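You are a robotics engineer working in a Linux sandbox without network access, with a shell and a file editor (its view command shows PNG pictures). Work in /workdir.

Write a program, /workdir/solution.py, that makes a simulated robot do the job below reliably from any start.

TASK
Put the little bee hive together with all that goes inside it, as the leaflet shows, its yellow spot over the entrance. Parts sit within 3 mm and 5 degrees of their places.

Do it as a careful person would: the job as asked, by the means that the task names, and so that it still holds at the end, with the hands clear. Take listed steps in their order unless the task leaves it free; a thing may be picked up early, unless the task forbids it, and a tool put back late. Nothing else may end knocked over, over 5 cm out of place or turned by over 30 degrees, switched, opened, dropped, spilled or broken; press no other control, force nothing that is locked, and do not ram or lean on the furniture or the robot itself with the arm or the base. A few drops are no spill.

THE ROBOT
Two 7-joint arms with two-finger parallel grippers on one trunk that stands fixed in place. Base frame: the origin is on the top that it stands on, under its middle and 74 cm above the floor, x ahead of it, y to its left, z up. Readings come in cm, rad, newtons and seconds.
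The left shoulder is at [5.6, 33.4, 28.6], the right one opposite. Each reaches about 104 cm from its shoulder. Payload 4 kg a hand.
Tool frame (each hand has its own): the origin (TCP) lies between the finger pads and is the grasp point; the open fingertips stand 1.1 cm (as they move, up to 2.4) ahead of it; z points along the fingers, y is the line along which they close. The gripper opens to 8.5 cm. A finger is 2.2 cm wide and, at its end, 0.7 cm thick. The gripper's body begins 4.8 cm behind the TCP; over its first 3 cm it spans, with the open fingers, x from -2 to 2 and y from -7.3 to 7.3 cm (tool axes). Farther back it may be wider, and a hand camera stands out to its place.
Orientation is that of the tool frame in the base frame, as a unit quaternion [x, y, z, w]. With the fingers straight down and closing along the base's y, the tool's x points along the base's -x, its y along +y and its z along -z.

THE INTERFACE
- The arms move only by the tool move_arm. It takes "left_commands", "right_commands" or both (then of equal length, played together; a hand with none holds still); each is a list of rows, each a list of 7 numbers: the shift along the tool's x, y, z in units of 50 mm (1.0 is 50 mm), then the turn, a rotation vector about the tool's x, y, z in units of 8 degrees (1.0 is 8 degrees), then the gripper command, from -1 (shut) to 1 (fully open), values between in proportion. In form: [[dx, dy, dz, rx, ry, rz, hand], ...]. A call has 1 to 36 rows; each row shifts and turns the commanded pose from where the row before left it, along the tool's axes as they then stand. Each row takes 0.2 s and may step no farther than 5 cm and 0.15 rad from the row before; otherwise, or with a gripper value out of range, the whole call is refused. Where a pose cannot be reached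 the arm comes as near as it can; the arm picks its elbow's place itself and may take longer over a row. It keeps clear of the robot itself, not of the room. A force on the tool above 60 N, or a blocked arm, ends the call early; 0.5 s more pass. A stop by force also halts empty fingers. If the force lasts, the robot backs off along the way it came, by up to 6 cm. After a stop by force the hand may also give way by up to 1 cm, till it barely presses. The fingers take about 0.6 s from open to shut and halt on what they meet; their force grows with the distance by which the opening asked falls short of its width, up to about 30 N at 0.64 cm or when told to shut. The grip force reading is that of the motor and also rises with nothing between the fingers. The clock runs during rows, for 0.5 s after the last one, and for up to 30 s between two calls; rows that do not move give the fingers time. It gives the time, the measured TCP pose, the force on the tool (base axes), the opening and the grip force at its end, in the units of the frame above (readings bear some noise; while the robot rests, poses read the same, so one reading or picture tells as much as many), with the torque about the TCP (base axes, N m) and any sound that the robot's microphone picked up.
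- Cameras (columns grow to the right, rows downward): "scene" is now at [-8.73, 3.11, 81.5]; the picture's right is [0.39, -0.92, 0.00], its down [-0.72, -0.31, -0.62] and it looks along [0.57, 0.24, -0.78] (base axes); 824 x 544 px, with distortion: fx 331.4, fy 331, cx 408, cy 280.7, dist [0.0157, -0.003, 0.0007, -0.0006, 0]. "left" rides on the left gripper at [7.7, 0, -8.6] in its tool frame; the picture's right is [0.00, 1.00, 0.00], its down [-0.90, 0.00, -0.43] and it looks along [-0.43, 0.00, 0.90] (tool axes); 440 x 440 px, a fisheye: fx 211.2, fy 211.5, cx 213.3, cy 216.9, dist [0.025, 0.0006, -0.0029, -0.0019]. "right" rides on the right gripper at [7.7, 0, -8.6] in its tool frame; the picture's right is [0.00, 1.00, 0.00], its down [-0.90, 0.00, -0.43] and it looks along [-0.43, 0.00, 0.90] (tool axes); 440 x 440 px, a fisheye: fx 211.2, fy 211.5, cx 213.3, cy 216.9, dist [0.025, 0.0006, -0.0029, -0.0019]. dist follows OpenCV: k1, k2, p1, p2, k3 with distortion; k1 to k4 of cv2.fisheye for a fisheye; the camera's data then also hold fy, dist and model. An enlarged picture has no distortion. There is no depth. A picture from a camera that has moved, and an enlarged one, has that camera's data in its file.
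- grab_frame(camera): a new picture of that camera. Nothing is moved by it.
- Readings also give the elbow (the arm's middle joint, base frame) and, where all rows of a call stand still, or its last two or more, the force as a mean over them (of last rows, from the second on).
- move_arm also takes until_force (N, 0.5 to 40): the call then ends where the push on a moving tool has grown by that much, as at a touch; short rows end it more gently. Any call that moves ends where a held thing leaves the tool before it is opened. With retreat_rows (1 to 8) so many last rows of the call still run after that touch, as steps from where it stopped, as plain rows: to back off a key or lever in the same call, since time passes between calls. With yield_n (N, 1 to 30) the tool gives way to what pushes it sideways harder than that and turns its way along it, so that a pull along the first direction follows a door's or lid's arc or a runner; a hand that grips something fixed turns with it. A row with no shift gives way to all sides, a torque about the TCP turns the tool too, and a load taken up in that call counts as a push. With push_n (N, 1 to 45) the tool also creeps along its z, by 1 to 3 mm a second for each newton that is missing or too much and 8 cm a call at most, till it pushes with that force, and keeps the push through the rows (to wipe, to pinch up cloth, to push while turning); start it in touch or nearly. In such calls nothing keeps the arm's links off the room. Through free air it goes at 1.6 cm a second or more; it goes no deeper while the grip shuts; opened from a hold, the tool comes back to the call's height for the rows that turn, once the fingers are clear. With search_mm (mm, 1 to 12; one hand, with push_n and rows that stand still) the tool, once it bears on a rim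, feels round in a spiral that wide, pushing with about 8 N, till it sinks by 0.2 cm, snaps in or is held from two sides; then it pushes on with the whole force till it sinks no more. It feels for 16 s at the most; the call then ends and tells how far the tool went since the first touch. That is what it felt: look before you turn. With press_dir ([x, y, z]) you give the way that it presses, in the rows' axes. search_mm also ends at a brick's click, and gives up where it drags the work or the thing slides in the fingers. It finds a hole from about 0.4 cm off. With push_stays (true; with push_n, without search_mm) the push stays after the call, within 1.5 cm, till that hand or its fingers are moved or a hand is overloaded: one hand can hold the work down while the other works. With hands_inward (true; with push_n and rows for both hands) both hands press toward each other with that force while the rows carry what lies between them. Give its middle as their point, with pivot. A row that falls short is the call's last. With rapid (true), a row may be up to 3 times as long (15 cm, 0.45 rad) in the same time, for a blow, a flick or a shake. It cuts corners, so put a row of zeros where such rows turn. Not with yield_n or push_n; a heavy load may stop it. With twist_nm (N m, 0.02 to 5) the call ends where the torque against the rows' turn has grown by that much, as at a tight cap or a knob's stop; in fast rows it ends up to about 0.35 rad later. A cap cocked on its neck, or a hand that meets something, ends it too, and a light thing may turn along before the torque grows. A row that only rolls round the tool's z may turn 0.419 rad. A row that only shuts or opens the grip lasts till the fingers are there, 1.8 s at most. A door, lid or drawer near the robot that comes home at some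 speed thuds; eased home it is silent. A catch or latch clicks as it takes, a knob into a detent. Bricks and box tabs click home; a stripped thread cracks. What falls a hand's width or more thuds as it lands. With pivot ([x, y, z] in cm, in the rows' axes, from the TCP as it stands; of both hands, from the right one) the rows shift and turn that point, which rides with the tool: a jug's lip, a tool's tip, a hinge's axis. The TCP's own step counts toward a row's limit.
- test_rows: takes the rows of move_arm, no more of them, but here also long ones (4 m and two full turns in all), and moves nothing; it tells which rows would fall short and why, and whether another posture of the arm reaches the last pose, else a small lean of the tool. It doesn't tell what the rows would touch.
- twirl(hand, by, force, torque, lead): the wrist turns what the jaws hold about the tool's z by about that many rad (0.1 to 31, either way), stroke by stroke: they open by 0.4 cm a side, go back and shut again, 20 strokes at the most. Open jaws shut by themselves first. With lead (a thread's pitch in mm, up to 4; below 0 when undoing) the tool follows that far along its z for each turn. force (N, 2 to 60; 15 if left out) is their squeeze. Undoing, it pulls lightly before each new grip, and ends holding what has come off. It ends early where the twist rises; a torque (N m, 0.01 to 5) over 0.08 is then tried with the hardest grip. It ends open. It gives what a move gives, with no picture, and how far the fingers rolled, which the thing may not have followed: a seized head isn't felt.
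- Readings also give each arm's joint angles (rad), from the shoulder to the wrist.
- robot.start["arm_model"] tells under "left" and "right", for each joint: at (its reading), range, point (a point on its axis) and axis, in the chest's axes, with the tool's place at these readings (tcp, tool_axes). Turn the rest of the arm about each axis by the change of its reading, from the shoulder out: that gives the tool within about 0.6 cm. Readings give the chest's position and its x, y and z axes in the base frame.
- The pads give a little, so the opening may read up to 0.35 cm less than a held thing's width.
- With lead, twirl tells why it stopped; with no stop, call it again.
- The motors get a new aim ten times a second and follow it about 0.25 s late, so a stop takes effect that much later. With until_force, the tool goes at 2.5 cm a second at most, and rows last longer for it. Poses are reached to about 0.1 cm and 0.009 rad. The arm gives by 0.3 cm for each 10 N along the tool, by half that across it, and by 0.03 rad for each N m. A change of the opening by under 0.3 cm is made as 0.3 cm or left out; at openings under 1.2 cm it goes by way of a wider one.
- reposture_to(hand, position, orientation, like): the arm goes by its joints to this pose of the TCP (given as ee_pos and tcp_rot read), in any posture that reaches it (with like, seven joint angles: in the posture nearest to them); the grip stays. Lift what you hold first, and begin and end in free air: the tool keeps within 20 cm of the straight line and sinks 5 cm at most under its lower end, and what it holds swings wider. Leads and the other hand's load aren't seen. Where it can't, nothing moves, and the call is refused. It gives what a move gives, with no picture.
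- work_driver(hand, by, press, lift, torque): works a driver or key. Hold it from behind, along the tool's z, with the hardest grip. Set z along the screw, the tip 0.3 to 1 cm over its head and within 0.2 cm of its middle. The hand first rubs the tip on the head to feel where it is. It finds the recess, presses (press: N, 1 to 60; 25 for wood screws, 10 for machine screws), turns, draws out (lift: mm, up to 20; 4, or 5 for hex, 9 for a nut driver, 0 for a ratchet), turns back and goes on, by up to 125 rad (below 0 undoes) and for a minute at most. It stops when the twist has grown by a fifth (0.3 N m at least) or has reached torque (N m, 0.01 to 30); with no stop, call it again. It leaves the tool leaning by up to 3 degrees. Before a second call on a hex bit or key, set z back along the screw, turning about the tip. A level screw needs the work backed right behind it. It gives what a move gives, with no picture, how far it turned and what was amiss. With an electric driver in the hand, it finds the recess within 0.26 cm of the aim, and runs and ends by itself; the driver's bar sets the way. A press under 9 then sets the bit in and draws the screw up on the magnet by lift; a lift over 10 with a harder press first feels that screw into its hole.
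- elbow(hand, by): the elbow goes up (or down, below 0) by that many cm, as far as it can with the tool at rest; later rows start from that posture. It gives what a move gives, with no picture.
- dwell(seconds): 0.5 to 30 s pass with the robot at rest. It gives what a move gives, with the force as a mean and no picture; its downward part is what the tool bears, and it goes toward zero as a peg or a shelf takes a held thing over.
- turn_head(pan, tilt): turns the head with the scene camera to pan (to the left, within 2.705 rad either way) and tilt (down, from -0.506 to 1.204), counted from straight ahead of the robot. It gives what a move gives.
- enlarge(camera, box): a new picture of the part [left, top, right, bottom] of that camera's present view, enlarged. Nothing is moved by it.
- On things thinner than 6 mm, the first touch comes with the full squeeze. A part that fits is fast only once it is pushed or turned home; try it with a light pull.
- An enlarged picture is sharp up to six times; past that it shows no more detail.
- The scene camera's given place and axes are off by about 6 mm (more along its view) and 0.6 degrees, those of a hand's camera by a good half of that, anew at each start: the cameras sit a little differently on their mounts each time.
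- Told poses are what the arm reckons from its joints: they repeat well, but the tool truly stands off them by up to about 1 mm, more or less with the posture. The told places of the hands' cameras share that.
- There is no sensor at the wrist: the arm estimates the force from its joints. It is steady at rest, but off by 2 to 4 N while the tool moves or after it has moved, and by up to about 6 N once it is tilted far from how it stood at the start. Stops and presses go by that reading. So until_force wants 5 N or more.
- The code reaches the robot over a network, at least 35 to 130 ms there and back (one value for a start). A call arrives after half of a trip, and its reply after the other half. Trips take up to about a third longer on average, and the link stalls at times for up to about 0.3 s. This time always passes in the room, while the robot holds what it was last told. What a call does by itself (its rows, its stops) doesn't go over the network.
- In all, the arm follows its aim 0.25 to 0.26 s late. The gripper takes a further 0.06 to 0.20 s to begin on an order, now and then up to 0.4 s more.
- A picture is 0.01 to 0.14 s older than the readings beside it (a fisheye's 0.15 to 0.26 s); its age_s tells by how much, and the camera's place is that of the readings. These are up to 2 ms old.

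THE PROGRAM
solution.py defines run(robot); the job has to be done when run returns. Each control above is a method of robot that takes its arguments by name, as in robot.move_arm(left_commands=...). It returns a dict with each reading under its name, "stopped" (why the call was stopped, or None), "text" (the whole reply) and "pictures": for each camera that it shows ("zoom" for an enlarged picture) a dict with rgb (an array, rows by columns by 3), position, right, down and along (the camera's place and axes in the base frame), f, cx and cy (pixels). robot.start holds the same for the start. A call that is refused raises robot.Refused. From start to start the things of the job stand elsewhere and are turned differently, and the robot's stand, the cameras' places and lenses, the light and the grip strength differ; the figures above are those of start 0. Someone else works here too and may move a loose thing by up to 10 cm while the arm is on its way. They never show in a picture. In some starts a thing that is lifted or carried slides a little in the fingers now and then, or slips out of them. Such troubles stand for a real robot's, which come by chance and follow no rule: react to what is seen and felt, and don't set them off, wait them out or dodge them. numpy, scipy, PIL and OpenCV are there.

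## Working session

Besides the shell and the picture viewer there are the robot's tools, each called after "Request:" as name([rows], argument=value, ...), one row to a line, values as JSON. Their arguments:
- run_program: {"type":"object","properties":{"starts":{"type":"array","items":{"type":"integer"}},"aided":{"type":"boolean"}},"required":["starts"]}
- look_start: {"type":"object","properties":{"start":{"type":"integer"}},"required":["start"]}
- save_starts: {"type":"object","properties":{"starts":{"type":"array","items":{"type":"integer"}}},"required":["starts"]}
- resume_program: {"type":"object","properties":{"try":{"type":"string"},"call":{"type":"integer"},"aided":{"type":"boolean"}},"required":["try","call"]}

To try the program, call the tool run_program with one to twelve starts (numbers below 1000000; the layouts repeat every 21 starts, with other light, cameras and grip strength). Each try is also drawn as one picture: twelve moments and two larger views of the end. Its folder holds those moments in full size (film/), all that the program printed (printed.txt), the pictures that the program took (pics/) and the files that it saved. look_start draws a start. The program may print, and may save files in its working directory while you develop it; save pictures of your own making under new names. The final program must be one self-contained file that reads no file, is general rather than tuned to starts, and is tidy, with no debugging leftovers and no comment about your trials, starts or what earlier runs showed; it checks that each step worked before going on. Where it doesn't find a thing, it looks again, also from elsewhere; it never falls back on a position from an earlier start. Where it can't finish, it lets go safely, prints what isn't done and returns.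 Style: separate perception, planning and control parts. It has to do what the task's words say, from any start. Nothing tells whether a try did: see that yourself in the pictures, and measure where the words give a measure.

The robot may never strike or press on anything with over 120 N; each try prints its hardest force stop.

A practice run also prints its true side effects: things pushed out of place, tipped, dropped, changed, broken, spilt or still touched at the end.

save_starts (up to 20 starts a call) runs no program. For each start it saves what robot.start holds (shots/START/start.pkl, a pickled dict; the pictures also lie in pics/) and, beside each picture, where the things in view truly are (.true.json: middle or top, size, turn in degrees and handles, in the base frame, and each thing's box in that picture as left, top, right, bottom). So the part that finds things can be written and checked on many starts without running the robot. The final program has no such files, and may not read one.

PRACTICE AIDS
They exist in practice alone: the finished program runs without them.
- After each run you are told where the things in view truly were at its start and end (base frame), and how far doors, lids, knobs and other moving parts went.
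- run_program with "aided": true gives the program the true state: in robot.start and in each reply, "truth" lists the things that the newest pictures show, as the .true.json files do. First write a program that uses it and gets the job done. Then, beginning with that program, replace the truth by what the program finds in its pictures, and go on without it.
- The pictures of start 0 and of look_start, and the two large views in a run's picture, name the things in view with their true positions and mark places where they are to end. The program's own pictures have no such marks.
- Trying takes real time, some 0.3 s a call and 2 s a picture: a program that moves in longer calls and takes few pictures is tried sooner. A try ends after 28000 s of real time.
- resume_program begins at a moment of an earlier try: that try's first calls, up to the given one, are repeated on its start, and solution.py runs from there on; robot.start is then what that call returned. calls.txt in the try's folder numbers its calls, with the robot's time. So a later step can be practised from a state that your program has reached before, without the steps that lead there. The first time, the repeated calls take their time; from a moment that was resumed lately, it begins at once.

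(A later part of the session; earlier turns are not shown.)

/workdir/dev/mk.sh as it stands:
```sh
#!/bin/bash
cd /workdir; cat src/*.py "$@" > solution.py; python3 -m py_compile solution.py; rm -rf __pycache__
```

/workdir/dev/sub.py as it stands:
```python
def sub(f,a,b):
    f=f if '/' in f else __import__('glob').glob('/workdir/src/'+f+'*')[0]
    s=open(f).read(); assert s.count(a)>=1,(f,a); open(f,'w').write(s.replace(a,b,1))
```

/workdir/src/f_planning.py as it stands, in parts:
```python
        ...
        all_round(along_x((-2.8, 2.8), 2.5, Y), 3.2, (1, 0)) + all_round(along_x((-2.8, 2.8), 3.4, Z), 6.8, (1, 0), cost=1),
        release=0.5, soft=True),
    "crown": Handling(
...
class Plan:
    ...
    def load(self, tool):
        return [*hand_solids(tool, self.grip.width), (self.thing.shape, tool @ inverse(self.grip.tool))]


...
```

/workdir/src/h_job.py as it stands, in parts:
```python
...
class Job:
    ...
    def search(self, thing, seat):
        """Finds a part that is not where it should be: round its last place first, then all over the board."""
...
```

Request:
run_program(starts=[12,14,15,16,17,18,19], aided=true)

```text
start 12: the program ran to its end; ended at 639 s after 409 calls; force stops 0; side effects: none; picture: runs/022_start12/film.png
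truly, at the start (base frame, cm): entrance block middle [69.5, 13.5, 1.6], turned 90.0 degrees; hive body middle [49.5, -9.0, 5.9], turned 90.0 degrees; wax frame middle [66.5, -21.0, 6.0], turned 90.0 degrees; wax frame middle [66.5, -16.0, 6.0], turned 90.0 degrees; wax frame middle [66.5, -11.0, 6.0], turned 90.0 degrees; wax frame middle [66.5, -6.0, 6.0], turned 90.0 degrees; queen excluder middle [66.5, -1.0, 7.0], turned 90.0 degrees; frame feeder middle [67.0, 34.0, 4.7], turned 90.0 degrees; fondant block middle [68.0, 5.5, 4.3], turned 90.0 degrees; crown board middle [67.0, 50.0, 2.8], turned 90.0 degrees; queen cell plug middle [69.5, 22.0, 3.0], turned 90.0 degrees; feed hole cork middle [69.5, 27.2, 2.0], turned 90.0 degrees; hive roof middle [50.0, 47.0, 4.5], turned 90.0 degrees; hive leaflet middle [28.2, 25.7, 13.3], turned 96.0 degrees; hive floor middle [53.2, 18.0, 2.7], turned 90.0 degrees; hive board middle [58.0, 18.0, 1.8], turned 90.0 degrees
truly, at the end (base frame, cm): hive body middle [51.9, 18.0, 8.5], turned 90.0 degrees; hive roof middle [51.9, 18.1, 16.3], turned 90.0 degrees; hive leaflet middle [28.2, 25.7, 13.3], turned 96.0 degrees; hive floor middle [53.3, 18.0, 2.7], turned 90.0 degrees; hive board middle [58.0, 18.0, 1.8], turned 90.0 degrees
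The hive is together.
t 639 pics 216 cpu 186

start 14: the program ran to its end; ended at 635 s after 397 calls; force stops 0; side effects: none; picture: runs/022_start14/film.png
truly, at the start (base frame, cm): entrance block middle [69.5, 13.5, 1.6], turned 90.0 degrees; hive body middle [49.5, -9.0, 5.9], turned 90.0 degrees; wax frame middle [66.5, -21.0, 6.0], turned 90.0 degrees; wax frame middle [66.5, -16.0, 6.0], turned 90.0 degrees; wax frame middle [66.5, -11.0, 6.0], turned 90.0 degrees; wax frame middle [66.5, -6.0, 6.0], turned 90.0 degrees; queen excluder middle [66.5, -1.0, 7.0], turned 90.0 degrees; frame feeder middle [67.0, 34.0, 4.7], turned 90.0 degrees; fondant block middle [68.0, 5.5, 4.3], turned 90.0 degrees; crown board middle [67.0, 50.0, 2.8], turned 90.0 degrees; queen cell plug middle [69.5, 22.0, 3.0], turned 90.0 degrees; feed hole cork middle [69.5, 27.2, 2.0], turned 90.0 degrees; hive roof middle [50.0, 47.0, 4.5], turned 90.0 degrees; hive leaflet middle [27.4, 23.6, 13.3], turned 94.0 degrees; hive floor middle [53.3, 18.0, 2.7], turned 90.0 degrees; hive board middle [58.0, 18.0, 1.8], turned 90.0 degrees
truly, at the end (base frame, cm): hive body middle [52.0, 17.9, 8.5], turned 90.0 degrees; hive roof middle [52.1, 18.0, 16.3], turned 90.0 degrees; hive leaflet middle [27.4, 23.6, 13.3], turned 94.0 degrees; hive floor middle [53.3, 18.0, 2.7], turned 90.0 degrees; hive board middle [58.0, 18.0, 1.8], turned 90.0 degrees
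The hive is together.
t 635 pics 216 cpu 185

start 15: the program ran to its end; ended at 646 s after 418 calls; force stops 0; side effects: none; picture: runs/022_start15/film.png
truly, at the start (base frame, cm): entrance block middle [69.5, 13.5, 1.6], turned 90.0 degrees; hive body middle [49.5, -9.0, 5.9], turned 90.0 degrees; wax frame middle [66.5, -21.0, 6.0], turned 90.0 degrees; wax frame middle [66.5, -16.0, 6.0], turned 90.0 degrees; wax frame middle [66.5, -11.0, 6.0], turned 90.0 degrees; wax frame middle [66.5, -6.0, 6.0], turned 90.0 degrees; queen excluder middle [66.5, -1.0, 7.0], turned 90.0 degrees; frame feeder middle [67.0, 34.0, 4.7], turned 90.0 degrees; fondant block middle [68.0, 5.5, 4.3], turned 90.0 degrees; crown board middle [67.0, 50.0, 2.8], turned 90.0 degrees; queen cell plug middle [69.5, 22.0, 3.0], turned 90.0 degrees; feed hole cork middle [69.5, 27.2, 2.0], turned 90.0 degrees; hive roof middle [50.0, 47.0, 4.5], turned 90.0 degrees; hive leaflet middle [30.0, 21.2, 13.3], turned 91.0 degrees; hive floor middle [53.3, 18.0, 2.7], turned 90.0 degrees; hive board middle [58.0, 18.0, 1.8], turned 90.0 degrees
truly, at the end (base frame, cm): hive body middle [51.9, 18.0, 8.5], turned 90.0 degrees; hive roof middle [52.0, 18.0, 16.3], turned 90.0 degrees; hive leaflet middle [30.0, 21.2, 13.3], turned 91.0 degrees; hive floor middle [53.3, 18.0, 2.7], turned 90.0 degrees; hive board middle [58.0, 18.0, 1.8], turned 90.0 degrees
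The hive is together.
t 646 pics 222 cpu 190
190 lower failed excluder [-0.05  0.02 11.33] tilt 0.6 turn 0.1
477 unseated fondant [0.03 0.27 0.01] tilt 1.0 turn 0.1
477 no plan

start 16: the program ran to its end; ended at 666 s after 406 calls; force stops 0; side effects: none; picture: runs/022_start16/film.png
truly, at the start (base frame, cm): entrance block middle [74.5, 8.5, 1.6], turned 90.0 degrees; hive body middle [54.5, -14.0, 5.9], turned 90.0 degrees; wax frame middle [71.5, -26.0, 6.0], turned 90.0 degrees; wax frame middle [71.5, -21.0, 6.0], turned 90.0 degrees; wax frame middle [71.5, -16.0, 6.0], turned 90.0 degrees; wax frame middle [71.5, -11.0, 6.0], turned 90.0 degrees; queen excluder middle [71.5, -6.0, 7.0], turned 90.0 degrees; frame feeder middle [72.0, 29.0, 4.7], turned 90.0 degrees; fondant block middle [73.0, 0.5, 4.3], turned 90.0 degrees; crown board middle [72.0, 45.0, 2.8], turned 90.0 degrees; queen cell plug middle [74.5, 17.0, 3.0], turned 90.0 degrees; feed hole cork middle [74.5, 22.2, 2.0], turned 90.0 degrees; hive roof middle [55.0, 42.0, 4.5], turned 90.0 degrees; hive leaflet middle [35.1, 25.7, 13.3], turned 94.0 degrees; hive floor middle [58.3, 13.0, 2.7], turned 90.0 degrees; hive board middle [63.0, 13.0, 1.8], turned 90.0 degrees
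truly, at the end (base frame, cm): hive body middle [57.0, 13.0, 8.5], turned 90.0 degrees; hive roof middle [57.0, 13.0, 16.3], turned 89.0 degrees; hive leaflet middle [35.1, 25.7, 13.3], turned 94.0 degrees; hive floor middle [58.3, 13.0, 2.7], turned 90.0 degrees; hive board middle [63.0, 13.0, 1.8], turned 90.0 degrees
The hive is together.
t 666 pics 216 cpu 183

start 17: the program ran to its end; ended at 657 s after 410 calls; force stops 0; side effects: none; picture: runs/022_start17/film.png
truly, at the start (base frame, cm): entrance block middle [69.5, 8.5, 1.6], turned 90.0 degrees; hive body middle [49.5, -14.0, 5.9], turned 90.0 degrees; wax frame middle [66.5, -26.0, 6.0], turned 90.0 degrees; wax frame middle [66.5, -21.0, 6.0], turned 90.0 degrees; wax frame middle [66.5, -16.0, 6.0], turned 90.0 degrees; wax frame middle [66.5, -11.0, 6.0], turned 90.0 degrees; queen excluder middle [66.5, -6.0, 7.0], turned 90.0 degrees; frame feeder middle [67.0, 29.0, 4.7], turned 90.0 degrees; fondant block middle [68.0, 0.5, 4.3], turned 90.0 degrees; crown board middle [67.0, 45.0, 2.8], turned 90.0 degrees; queen cell plug middle [69.5, 17.0, 3.0], turned 90.0 degrees; feed hole cork middle [69.5, 22.2, 2.0], turned 90.0 degrees; hive roof middle [50.0, 42.0, 4.5], turned 90.0 degrees; hive leaflet middle [30.8, 21.5, 13.3], turned 89.0 degrees; hive floor middle [53.2, 13.0, 2.7], turned 90.0 degrees; hive board middle [58.0, 13.0, 1.8], turned 90.0 degrees
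truly, at the end (base frame, cm): hive body middle [52.0, 13.0, 8.5], turned 90.0 degrees; hive roof middle [52.0, 13.0, 16.3], turned 91.0 degrees; hive leaflet middle [30.8, 21.5, 13.3], turned 89.0 degrees; hive floor middle [53.3, 13.0, 2.7], turned 90.0 degrees; hive board middle [58.0, 13.0, 1.8], turned 90.0 degrees
The hive is together.
t 657 pics 224 cpu 202
434 found fondant [67.96  0.56  4.3 ] [-0.   0.  -1.5] rr [ 0.06 -0.14 -0.  ]

start 18: the program ran to its end; ended at 649 s after 402 calls; force stops 0; side effects: none; picture: runs/022_start18/film.png
truly, at the start (base frame, cm): entrance block middle [69.5, 13.5, 1.6], turned 90.0 degrees; hive body middle [49.5, -9.0, 5.9], turned 90.0 degrees; wax frame middle [66.5, -21.0, 6.0], turned 90.0 degrees; wax frame middle [66.5, -16.0, 6.0], turned 90.0 degrees; wax frame middle [66.5, -11.0, 6.0], turned 90.0 degrees; wax frame middle [66.5, -6.0, 6.0], turned 90.0 degrees; queen excluder middle [66.5, -1.0, 7.0], turned 90.0 degrees; frame feeder middle [67.0, 34.0, 4.7], turned 90.0 degrees; fondant block middle [68.0, 5.5, 4.3], turned 90.0 degrees; crown board middle [67.0, 50.0, 2.8], turned 90.0 degrees; queen cell plug middle [69.5, 22.0, 3.0], turned 90.0 degrees; feed hole cork middle [69.5, 27.2, 2.0], turned 90.0 degrees; hive roof middle [50.0, 47.0, 4.5], turned 90.0 degrees; hive leaflet middle [29.7, 22.1, 13.3], turned 89.0 degrees; hive floor middle [53.3, 18.0, 2.7], turned 90.0 degrees; hive board middle [58.0, 18.0, 1.8], turned 90.0 degrees
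truly, at the end (base frame, cm): hive body middle [51.9, 18.1, 8.5], turned 90.0 degrees; hive roof middle [51.9, 18.2, 16.3], turned 90.0 degrees; hive leaflet middle [29.7, 22.1, 13.3], turned 89.0 degrees; hive floor middle [53.2, 18.0, 2.7], turned 90.0 degrees; hive board middle [58.0, 18.0, 1.8], turned 90.0 degrees
The hive is together.
t 649 pics 216 cpu 185

start 19: the program ran to its end; ended at 685 s after 412 calls; force stops 0; side effects: none; picture: runs/022_start19/film.png
truly, at the start (base frame, cm): entrance block middle [74.5, 8.5, 1.6], turned 90.0 degrees; hive body middle [54.5, -14.0, 5.9], turned 90.0 degrees; wax frame middle [71.5, -26.0, 6.0], turned 90.0 degrees; wax frame middle [71.5, -21.0, 6.0], turned 90.0 degrees; wax frame middle [71.5, -16.0, 6.0], turned 90.0 degrees; wax frame middle [71.5, -11.0, 6.0], turned 90.0 degrees; queen excluder middle [71.5, -6.0, 7.0], turned 90.0 degrees; frame feeder middle [72.0, 29.0, 4.7], turned 90.0 degrees; fondant block middle [73.0, 0.5, 4.3], turned 90.0 degrees; crown board middle [72.0, 45.0, 2.8], turned 90.0 degrees; queen cell plug middle [74.5, 17.0, 3.0], turned 90.0 degrees; feed hole cork middle [74.5, 22.2, 2.0], turned 90.0 degrees; hive roof middle [55.0, 42.0, 4.5], turned 90.0 degrees; hive leaflet middle [34.9, 23.5, 13.3], turned 93.0 degrees; hive floor middle [58.3, 13.0, 2.7], turned 90.0 degrees; hive board middle [63.0, 13.0, 1.8], turned 90.0 degrees
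truly, at the end (base frame, cm): hive body middle [57.1, 13.1, 8.5], turned 90.0 degrees; hive roof middle [57.1, 13.1, 16.3], turned 90.0 degrees; hive leaflet middle [34.9, 23.5, 13.3], turned 93.0 degrees; hive floor middle [58.3, 13.0, 2.7], turned 90.0 degrees; hive board middle [63.0, 13.0, 1.8], turned 90.0 degrees
The hive is together.
t 685 pics 222 cpu 206
470 unseated fondant [ 0.01 -0.01  0.12] tilt 3.9 turn 0.1
470 no plan
601 Setback pick the part is not where it was
617 found roof [60.96 35.72  4.5 ] [ 0.   0.  -0.5] rr [-0.04 -0.08  0.  ]
```

```bash
cd /workdir; cat > dev/acc.py <<'EOF'
import sys,re,glob,numpy as np,collections
A=collections.defaultdict(list)
for pat in sys.argv[1:]:
  for d in sorted(glob.glob('/workdir/runs/'+pat+'*')):
    kind=None;last={}
    for l in open(d+'/log.txt'):
        if '=====' in l: kind=l.split()[-1];n=len(last)
        m=re.search(r'inspect \[(.*?)\] tilt (\S+) turn (\S+) true \[(.*?)\]',l)
        if m: last[(kind,n)]=(np.array(m[4].split(),float),float(m[2]),float(m[3]),np.array(m[1].split(),float))
    for (k,_),v in last.items(): A[k].append((np.linalg.norm(v[0]),v[1],v[2],d[-12:],v[0],v[3]))
for k,v in A.items():
    w=max(v,key=lambda x:x[0]);print(k,len(v),'true mean %.2f max %.2f'%(np.nanmean([x[0] for x in v]),w[0]),w[3],w[4],'seen',w[5],'tilt max',max(x[1] for x in v),'turn max',max(x[2] for x in v))
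EOF
python3 dev/acc.py 022 018 014; for s in 15 19; do awk '/===== fondant/,/===== crown/' runs/022_start$s/log.txt | cut -c1-230; done
```

```text
block 15 true mean 0.08 max 0.16 /018_start10 [ 0.06 -0.14 -0.03] seen [-0.09  0.09 -0.01] tilt max 3.0 turn max 1.3
body 15 true mean 0.09 max 0.16 /022_start12 [-0.16 -0.   -0.04] seen [-0.1  -0.02 -0.03] tilt max 0.1 turn max 0.4
excluder 15 true mean 0.09 max 0.15 /018_start10 [0.1  0.1  0.05] seen [ 0.02 -0.01 -0.05] tilt max 2.6 turn max 0.6
frame 60 true mean 0.09 max 0.15 /022_start16 [0.1  0.1  0.05] seen [-0.04 -0.08 -0.05] tilt max 2.8 turn max 0.5
feeder 15 true mean 0.08 max 0.11 s/018_start8 [-0.01  0.1   0.05] seen [ 0.04 -0.03  0.  ] tilt max 0.2 turn max 0.6
fondant 13 true mean 0.11 max 0.22 s/014_start6 [ 0.2 -0.1  0. ] seen [-0.13  0.05  0.05] tilt max 2.6 turn max 2.7
crown 15 true mean 0.10 max 0.21 s/018_start9 [ 0.   -0.2   0.05] seen [-0.   -0.11 -0.01] tilt max 0.2 turn max 0.4
cork 15 true mean 0.07 max 0.16 /018_start11 [ 0.13 -0.1  -0.01] seen [ 0.06 -0.03 -0.05] tilt max 1.2 turn max 0.0
plug 15 true mean 0.11 max 0.14 /022_start16 [ 0.12 -0.05 -0.05] seen [ 0.06 -0.03  0.  ] tilt max 1.0 turn max 0.0
roof 15 true mean 0.10 max 0.15 /022_start14 [ 0.1   0.1  -0.05] seen [-0.1  -0.04 -0.07] tilt max 0.2 turn max 1.2
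 433.0 ===== fondant
 433.0  plan left [ 0. -8.  0.] [ 0. -8. -0.] w 3.2 open 5.2
 433.0  > pick
 439.3   #61 refresh cpu 0.1 [0.84 0.71 0.72 0.68 0.94 0.74 0.57 0.68 0.85 0.82 0.67 0.61 9.   9.   0.81 0.86]
 439.3   #62 confirm True fondant [68.12  5.39  4.3 ] [ 0.  -0.  -0.1] moved [ 0.03 -0.11  0.  ] ev 0.96 [0.95, 0.97]  true [68.0, 5.5, 4.3] y90.0 t0 err [ 0.12 -0.11  0.  ] cpu 0.8
 444.4    feel True [-0.03  0.03 -0.1 ] F [-0.8 -0.4 -0.3]
 444.4   #63 confirm True fondant [68.09  5.4   4.3 ] [ 0.  -0.  -0.1] moved [-0.03  0.01  0.  ] ev 0.96 [0.96, 0.96]  true [68.0, 5.5, 4.3] y90.0 t0 err [ 0.09 -0.1   0.  ] cpu 0.9
 449.1  grasped 3.08 5.0 F [1.3 0.2 2.4]
 449.1  > carry
 450.4    feel True [ 0.   -0.01 -0.02] F [-2.1  0.7 -3.8]
 455.7   #64 measure True fondant [52.09 24.06 20.56] [ 0.4 -0.4  0.1] moved [ 0.04 -0.02  0.16] ev 0.92 [0.95, 0.88, 0.95] hive 0.83 true [52.0, 24.1, 20.5] y90.0 t1 err [ 0.09 -0.04  0.06] cpu 2.3
 455.7    held miss [0.05 0.09 9.9 ] tilt 0.5 turn 0.1 true [0.1 0.1 9.8]
 460.1    feel True [ 0.02 -0.08  0.01] F [ 0.1  0.8 -1.3]
 460.1   #65 measure True fondant [52.09 23.94 18.6 ] [ 0.4 -0.3 -0.3] moved [ 0.01  0.03 -0.02] ev 0.92 [0.96, 0.87, 0.96] hive 0.83 true [52.0, 24.0, 18.5] y90.0 t0 err [ 0.09 -0.06  0.1 ] cpu 2.3
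 460.1    held miss [ 0.03 -0.04  7.94] tilt 0.4 turn 0.3 true [0.1 0.  7.8]
 463.6    settle [-0.05 -0.03 -0.01] 0.009
 463.6  align True
 465.8    feel True [-0.03 -0.02 -0.07] F [ 1.7  0.1 -1.4]
 468.6    feel True [-0.05 -0.01  0.02] F [-0.7  0.2 -3.6]
 468.6  slide True
 469.8    feel True [ 0.01  0.02 -0.03] F [ 0.4  1.  -2. ]
 469.8   #66 measure True fondant [52.1  24.   12.89] [-0.2  0.1  0.1] moved [ 0.03  0.   -0.04] ev 0.90 [0.89, 0.95, 0.88] hive 0.84 true [51.9, 24.0, 12.9] y90.0 t1 err [ 0.2  -0.   -0.01] cpu 2.3
 469.8    held miss [0.04 0.02 2.24] tilt 0.3 turn 0.1 true [ 0.  -0.   2.2]
 474.1    settle [-0.03  0.03  0.04] 0.004
 474.1  centre True
 474.1  lower True
 474.1  > let_go
 477.0   #67 measure True fondant [52.07 24.25 10.66] [ 1.   0.  -0.1] moved [0.   0.27 0.01] ev 0.78 [0.78, 0.92, 0.66] hive 0.83 true [52.0, 24.3, 10.7] y90.0 t0 err [ 0.07 -0.05 -0.04] cpu 1.7
 477.0 !! unseated fondant [0.03 0.27 0.01] tilt 1.0 turn 0.1
 477.0 !! no plan
 477.0 ===== crown
 417.1 ===== fondant
 417.1  plan right [ -0. -23.  -0.] [  0. -23.   0.] w 3.2 open 5.2
 417.1  > pick
 429.1   #59 refresh cpu 0.1 [0.82 0.82 0.79 0.9  0.83 0.74 0.73 0.82 0.8  0.61 0.83 0.61 0.94 0.   0.85 0.93]
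 429.1   #60 confirm True fondant [72.94  0.33  4.3 ] [ 0.   0.  -0.1] moved [-0.03 -0.05  0.  ] ev 0.96 [0.96, 0.96]  true [73.0, 0.5, 4.3] y90.0 t0 err [-0.06 -0.17  0.  ] cpu 0.7
 434.2    feel True [ 0.01 -0.05  0.04] F [-0.6 -2.8  0.3]
 434.2   #61 confirm True fondant [72.93  0.33  4.3 ] [ 0.  0. -0.] moved [-0.01  0.01  0.  ] ev 0.96 [0.93, 0.98]  true [73.0, 0.5, 4.3] y90.0 t0 err [-0.07 -0.17  0.  ] cpu 0.8
 438.7  grasped 3.07 7.3 F [-0.5 -2.6  0.8]
 438.7  > carry
 440.1    feel True [ 0.02 -0.03 -0.07] F [ 0.3 -0.3 -0.3]
 445.4   #62 measure True fondant [57.17 18.99 20.23] [ 0.3 -0.1  0.3] moved [ 0.01  0.01 -0.05] ev 0.93 [0.88, 0.93, 0.96] hive 0.83 true [57.2, 19.1, 20.2] y90.0 t0 err [-0.03 -0.11  0.03] cpu 2.4
 445.4    held miss [0.11 0.02 9.58] tilt 0.3 turn 0.3 true [0.1 0.1 9.5]
 449.6    feel True [-0.02  0.02 -0.  ] F [ 1.6 -2.3 -1.2]
 449.6   #63 measure True fondant [57.   18.98 18.61] [-0.4  0.3  0.3] moved [-0.02  0.01  0.01] ev 0.94 [0.87, 0.93, 0.98] hive 0.83 true [57.0, 19.0, 18.5] y90.0 t1 err [-0.   -0.02  0.11] cpu 2.2
 449.6    held miss [-0.07 -0.01  7.96] tilt 0.5 turn 0.3 true [-0.1  0.   7.8]
 455.0    settle [-0.05 -0.    0.09] 0.005
 455.0  align True
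 457.4    feel True [-0.06 -0.02  0.01] F [-0.7 -1.8 -1.1]
 460.4    feel True [ 0.01 -0.   -0.06] F [-2.2 -0.8 -1.8]
 460.4  slide True
 461.5    feel True [-0.01  0.02  0.03] F [ 0.3 -0.8 -2.5]
 461.5   #64 measure True fondant [57.09 19.06 12.73] [0.1 0.1 0.2] moved [ 0.05  0.04 -0.05] ev 0.91 [0.92, 0.93, 0.89] hive 0.83 true [57.1, 19.1, 12.7] y90.0 t0 err [-0.01 -0.04  0.03] cpu 2.4
 461.5    held miss [0.03 0.05 2.08] tilt 0.2 turn 0.2 true [0.  0.1 2. ]
 467.1    settle [ 0.02  0.01 -0.  ] 0.005
 467.1  centre True
 467.1  lower True
 467.1  > let_go
 470.1   #65 measure True fondant [57.07 18.99 10.77] [-3.8 -0.5 -0.2] moved [ 0.01 -0.02  0.12] ev 0.77 [0.7, 0.93, 0.78] hive 0.83 true [57.1, 19.0, 10.7] y89.0 t0 err [-0.03 -0.01  0.07] cpu 2.5
 470.1 !! unseated fondant [ 0.01 -0.01  0.12] tilt 3.9 turn 0.1
 470.1 !! no plan
 470.1 ===== crown
```

```bash
cd /workdir; cat > /tmp/fo.py <<'EOF'
import pickle,glob,numpy as np
for d in sorted(glob.glob('/workdir/runs/0[12]*/snaps.pkl')):
    S=pickle.load(open(d,'rb'));out=[]
    for k,s in enumerate(S):
        if s['thing'] is not None and s['things'][s['thing']][0]=='fondant' and s['name']=='measure':
            T={t['name']:t for t in s['truth']}
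            if 'fondant block' in T and 'frame feeder' in T:
                r=np.array(T['fondant block']['centre'])-T['frame feeder']['centre']
                if r[2]<3 and abs(r[0])<1: out.append('%s f%s y%s t%s'%(r.round(1),(np.array(T['frame feeder']['centre'])-T.get('hive body',dict(centre=[0,0,0]))['centre']).round(1)[:2],T['fondant block']['yaw'],T['fondant block']['tilt']))
                sz=T['fondant block'].get('size'),T['frame feeder'].get('size')
    if out: print(d.split('/')[3],' | '.join(out[-2:]),sz)
EOF
python3 /tmp/fo.py
```

```text
012_start0 [0.  0.1 2.1] f[0. 6.] y90.0 t1 | [-0.1  0.   2.1] f[0. 6.] y90.0 t1 ([3.2, 8.9, 6.8], [4.2, 11.4, 7.5])
012_start2 [0.  0.  2.4] f[0. 6.] y89.0 t1 | [ 0.  -0.2  0. ] f[0.  5.9] y90.0 t0 ([3.2, 8.9, 6.8], [4.2, 11.4, 7.5])
013_start2 [0.  0.1 1.8] f[0. 6.] y90.0 t2 | [ 0.  -0.1  0. ] f[0.1 5.9] y90.0 t0 ([3.2, 8.9, 6.8], [4.2, 11.4, 7.5])
013_start3 [0.  0.1 2.3] f[0. 6.] y89.0 t2 | [0.3 0.  0. ] f[0. 6.] y90.0 t0 ([3.2, 8.9, 6.8], [4.2, 11.4, 7.5])
014_start4 [-0.1  0.1  2.3] f[0.  5.9] y90.0 t1 | [0.2 0.  0. ] f[0.  5.9] y89.0 t0 ([3.2, 8.9, 6.8], [4.2, 11.4, 7.5])
014_start5 [-0.1  0.1  2.3] f[0.1 6. ] y90.0 t2 | [-0.1  0.1  0. ] f[0.1 6. ] y89.0 t0 ([3.2, 8.9, 6.8], [4.2, 11.4, 7.5])
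014_start6 [0.1 0.  2.4] f[0. 6.] y89.0 t2 | [ 0.2 -0.1  0. ] f[0. 6.] y89.0 t0 ([3.2, 8.9, 6.8], [4.2, 11.4, 7.5])
014_start7 [0.  0.  2.4] f[0.1 6. ] y90.0 t2 | [ 0.1 -0.1  0. ] f[0.1 6. ] y92.0 t0 ([3.2, 8.9, 6.8], [4.2, 11.4, 7.5])
015_start1016 [0.  0.1 2.2] f[0. 6.] y90.0 t178 | [-0.1 -0.2  0. ] f[0.  5.9] y90.0 t180 ([3.2, 8.9, 6.8], [4.2, 11.4, 7.5])
018_start10 [0.  0.  2.1] f[0. 6.] y90.0 t0 | [0. 0. 0.] f[0. 6.] y90.0 t0 ([3.2, 8.9, 6.8], [4.2, 11.4, 7.5])
018_start11 [0.  0.  2.2] f[0. 6.] y90.0 t0 | [0. 0. 0.] f[0. 6.] y90.0 t0 ([3.2, 8.9, 6.8], [4.2, 11.4, 7.5])
018_start8 [-0.1  0.   2.2] f[0.  6.1] y90.0 t0 | [0.1 0.  0. ] f[0.  6.1] y91.0 t0 ([3.2, 8.9, 6.8], [4.2, 11.4, 7.5])
018_start9 [0.  0.1 2.1] f[0.  5.9] y90.0 t0 | [-0.2  0.   0. ] f[-0.1  5.9] y90.0 t0 ([3.2, 8.9, 6.8], [4.2, 11.4, 7.5])
019_start1100 [0.  0.  2.1] f[0.  6.1] y90.0 t0 | [0. 0. 0.] f[0.  6.1] y91.0 t0 ([3.2, 8.9, 6.8], [4.2, 11.4, 7.5])
019_start1101 [0.1 0.  2. ] f[0. 6.] y90.0 t1 | [0. 0. 0.] f[0. 6.] y90.0 t0 ([3.2, 8.9, 6.8], [4.2, 11.4, 7.5])
021_start13 [-0.1  0.   2. ] f[0.1 6. ] y89.0 t0 | [0. 0. 0.] f[0.1 6. ] y90.0 t0 ([3.2, 8.9, 6.8], [4.2, 11.4, 7.5])
022_start12 [0.  0.  2.2] f[0.1 6. ] y90.0 t0 | [ 0.1 -0.1  0. ] f[0.1 6. ] y90.0 t0 ([3.2, 8.9, 6.8], [4.2, 11.4, 7.5])
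022_start14 [-0.1  0.1  2. ] f[0. 6.] y90.0 t0 | [0. 0. 0.] f[0. 6.] y90.0 t0 ([3.2, 8.9, 6.8], [4.2, 11.4, 7.5])
022_start15 [0.  0.  2.2] f[0. 6.] y90.0 t1 | [0.1 0.2 0. ] f[0.  6.1] y90.0 t0 ([3.2, 8.9, 6.8], [4.2, 11.4, 7.5])
022_start16 [0. 0. 2.] f[0. 6.] y90.0 t0 | [0.2 0.  0. ] f[0. 6.] y90.0 t0 ([3.2, 8.9, 6.8], [4.2, 11.4, 7.5])
022_start17 [0. 0. 2.] f[0. 6.] y90.0 t0 | [0.  0.1 0. ] f[-0.1  6.1] y91.0 t0 ([3.2, 8.9, 6.8], [4.2, 11.4, 7.5])
022_start18 [0.  0.  2.1] f[0. 6.] y90.0 t0 | [0. 0. 0.] f[0. 6.] y92.0 t0 ([3.2, 8.9, 6.8], [4.2, 11.4, 7.5])
022_start19 [0.  0.1 2. ] f[0.  5.9] y90.0 t0 | [0. 0. 0.] f[0.  5.9] y89.0 t0 ([3.2, 8.9, 6.8], [4.2, 11.4, 7.5])
```

```bash
cd /workdir; python3 - <<'EOF'
exec(open('/workdir/dev/sub.py').read())
sub('f','release=0.5, soft=True','release=0.3, soft=True')
EOF
rm -rf runs/00* runs/010* runs/011* runs/012* runs/013* runs/021_start1[24-9]; dev/mk.sh dev/tail.py; python3 -c "print([s%21 for s in range(1104,1111)])"
```

```text
[12, 13, 14, 15, 16, 17, 18]
```

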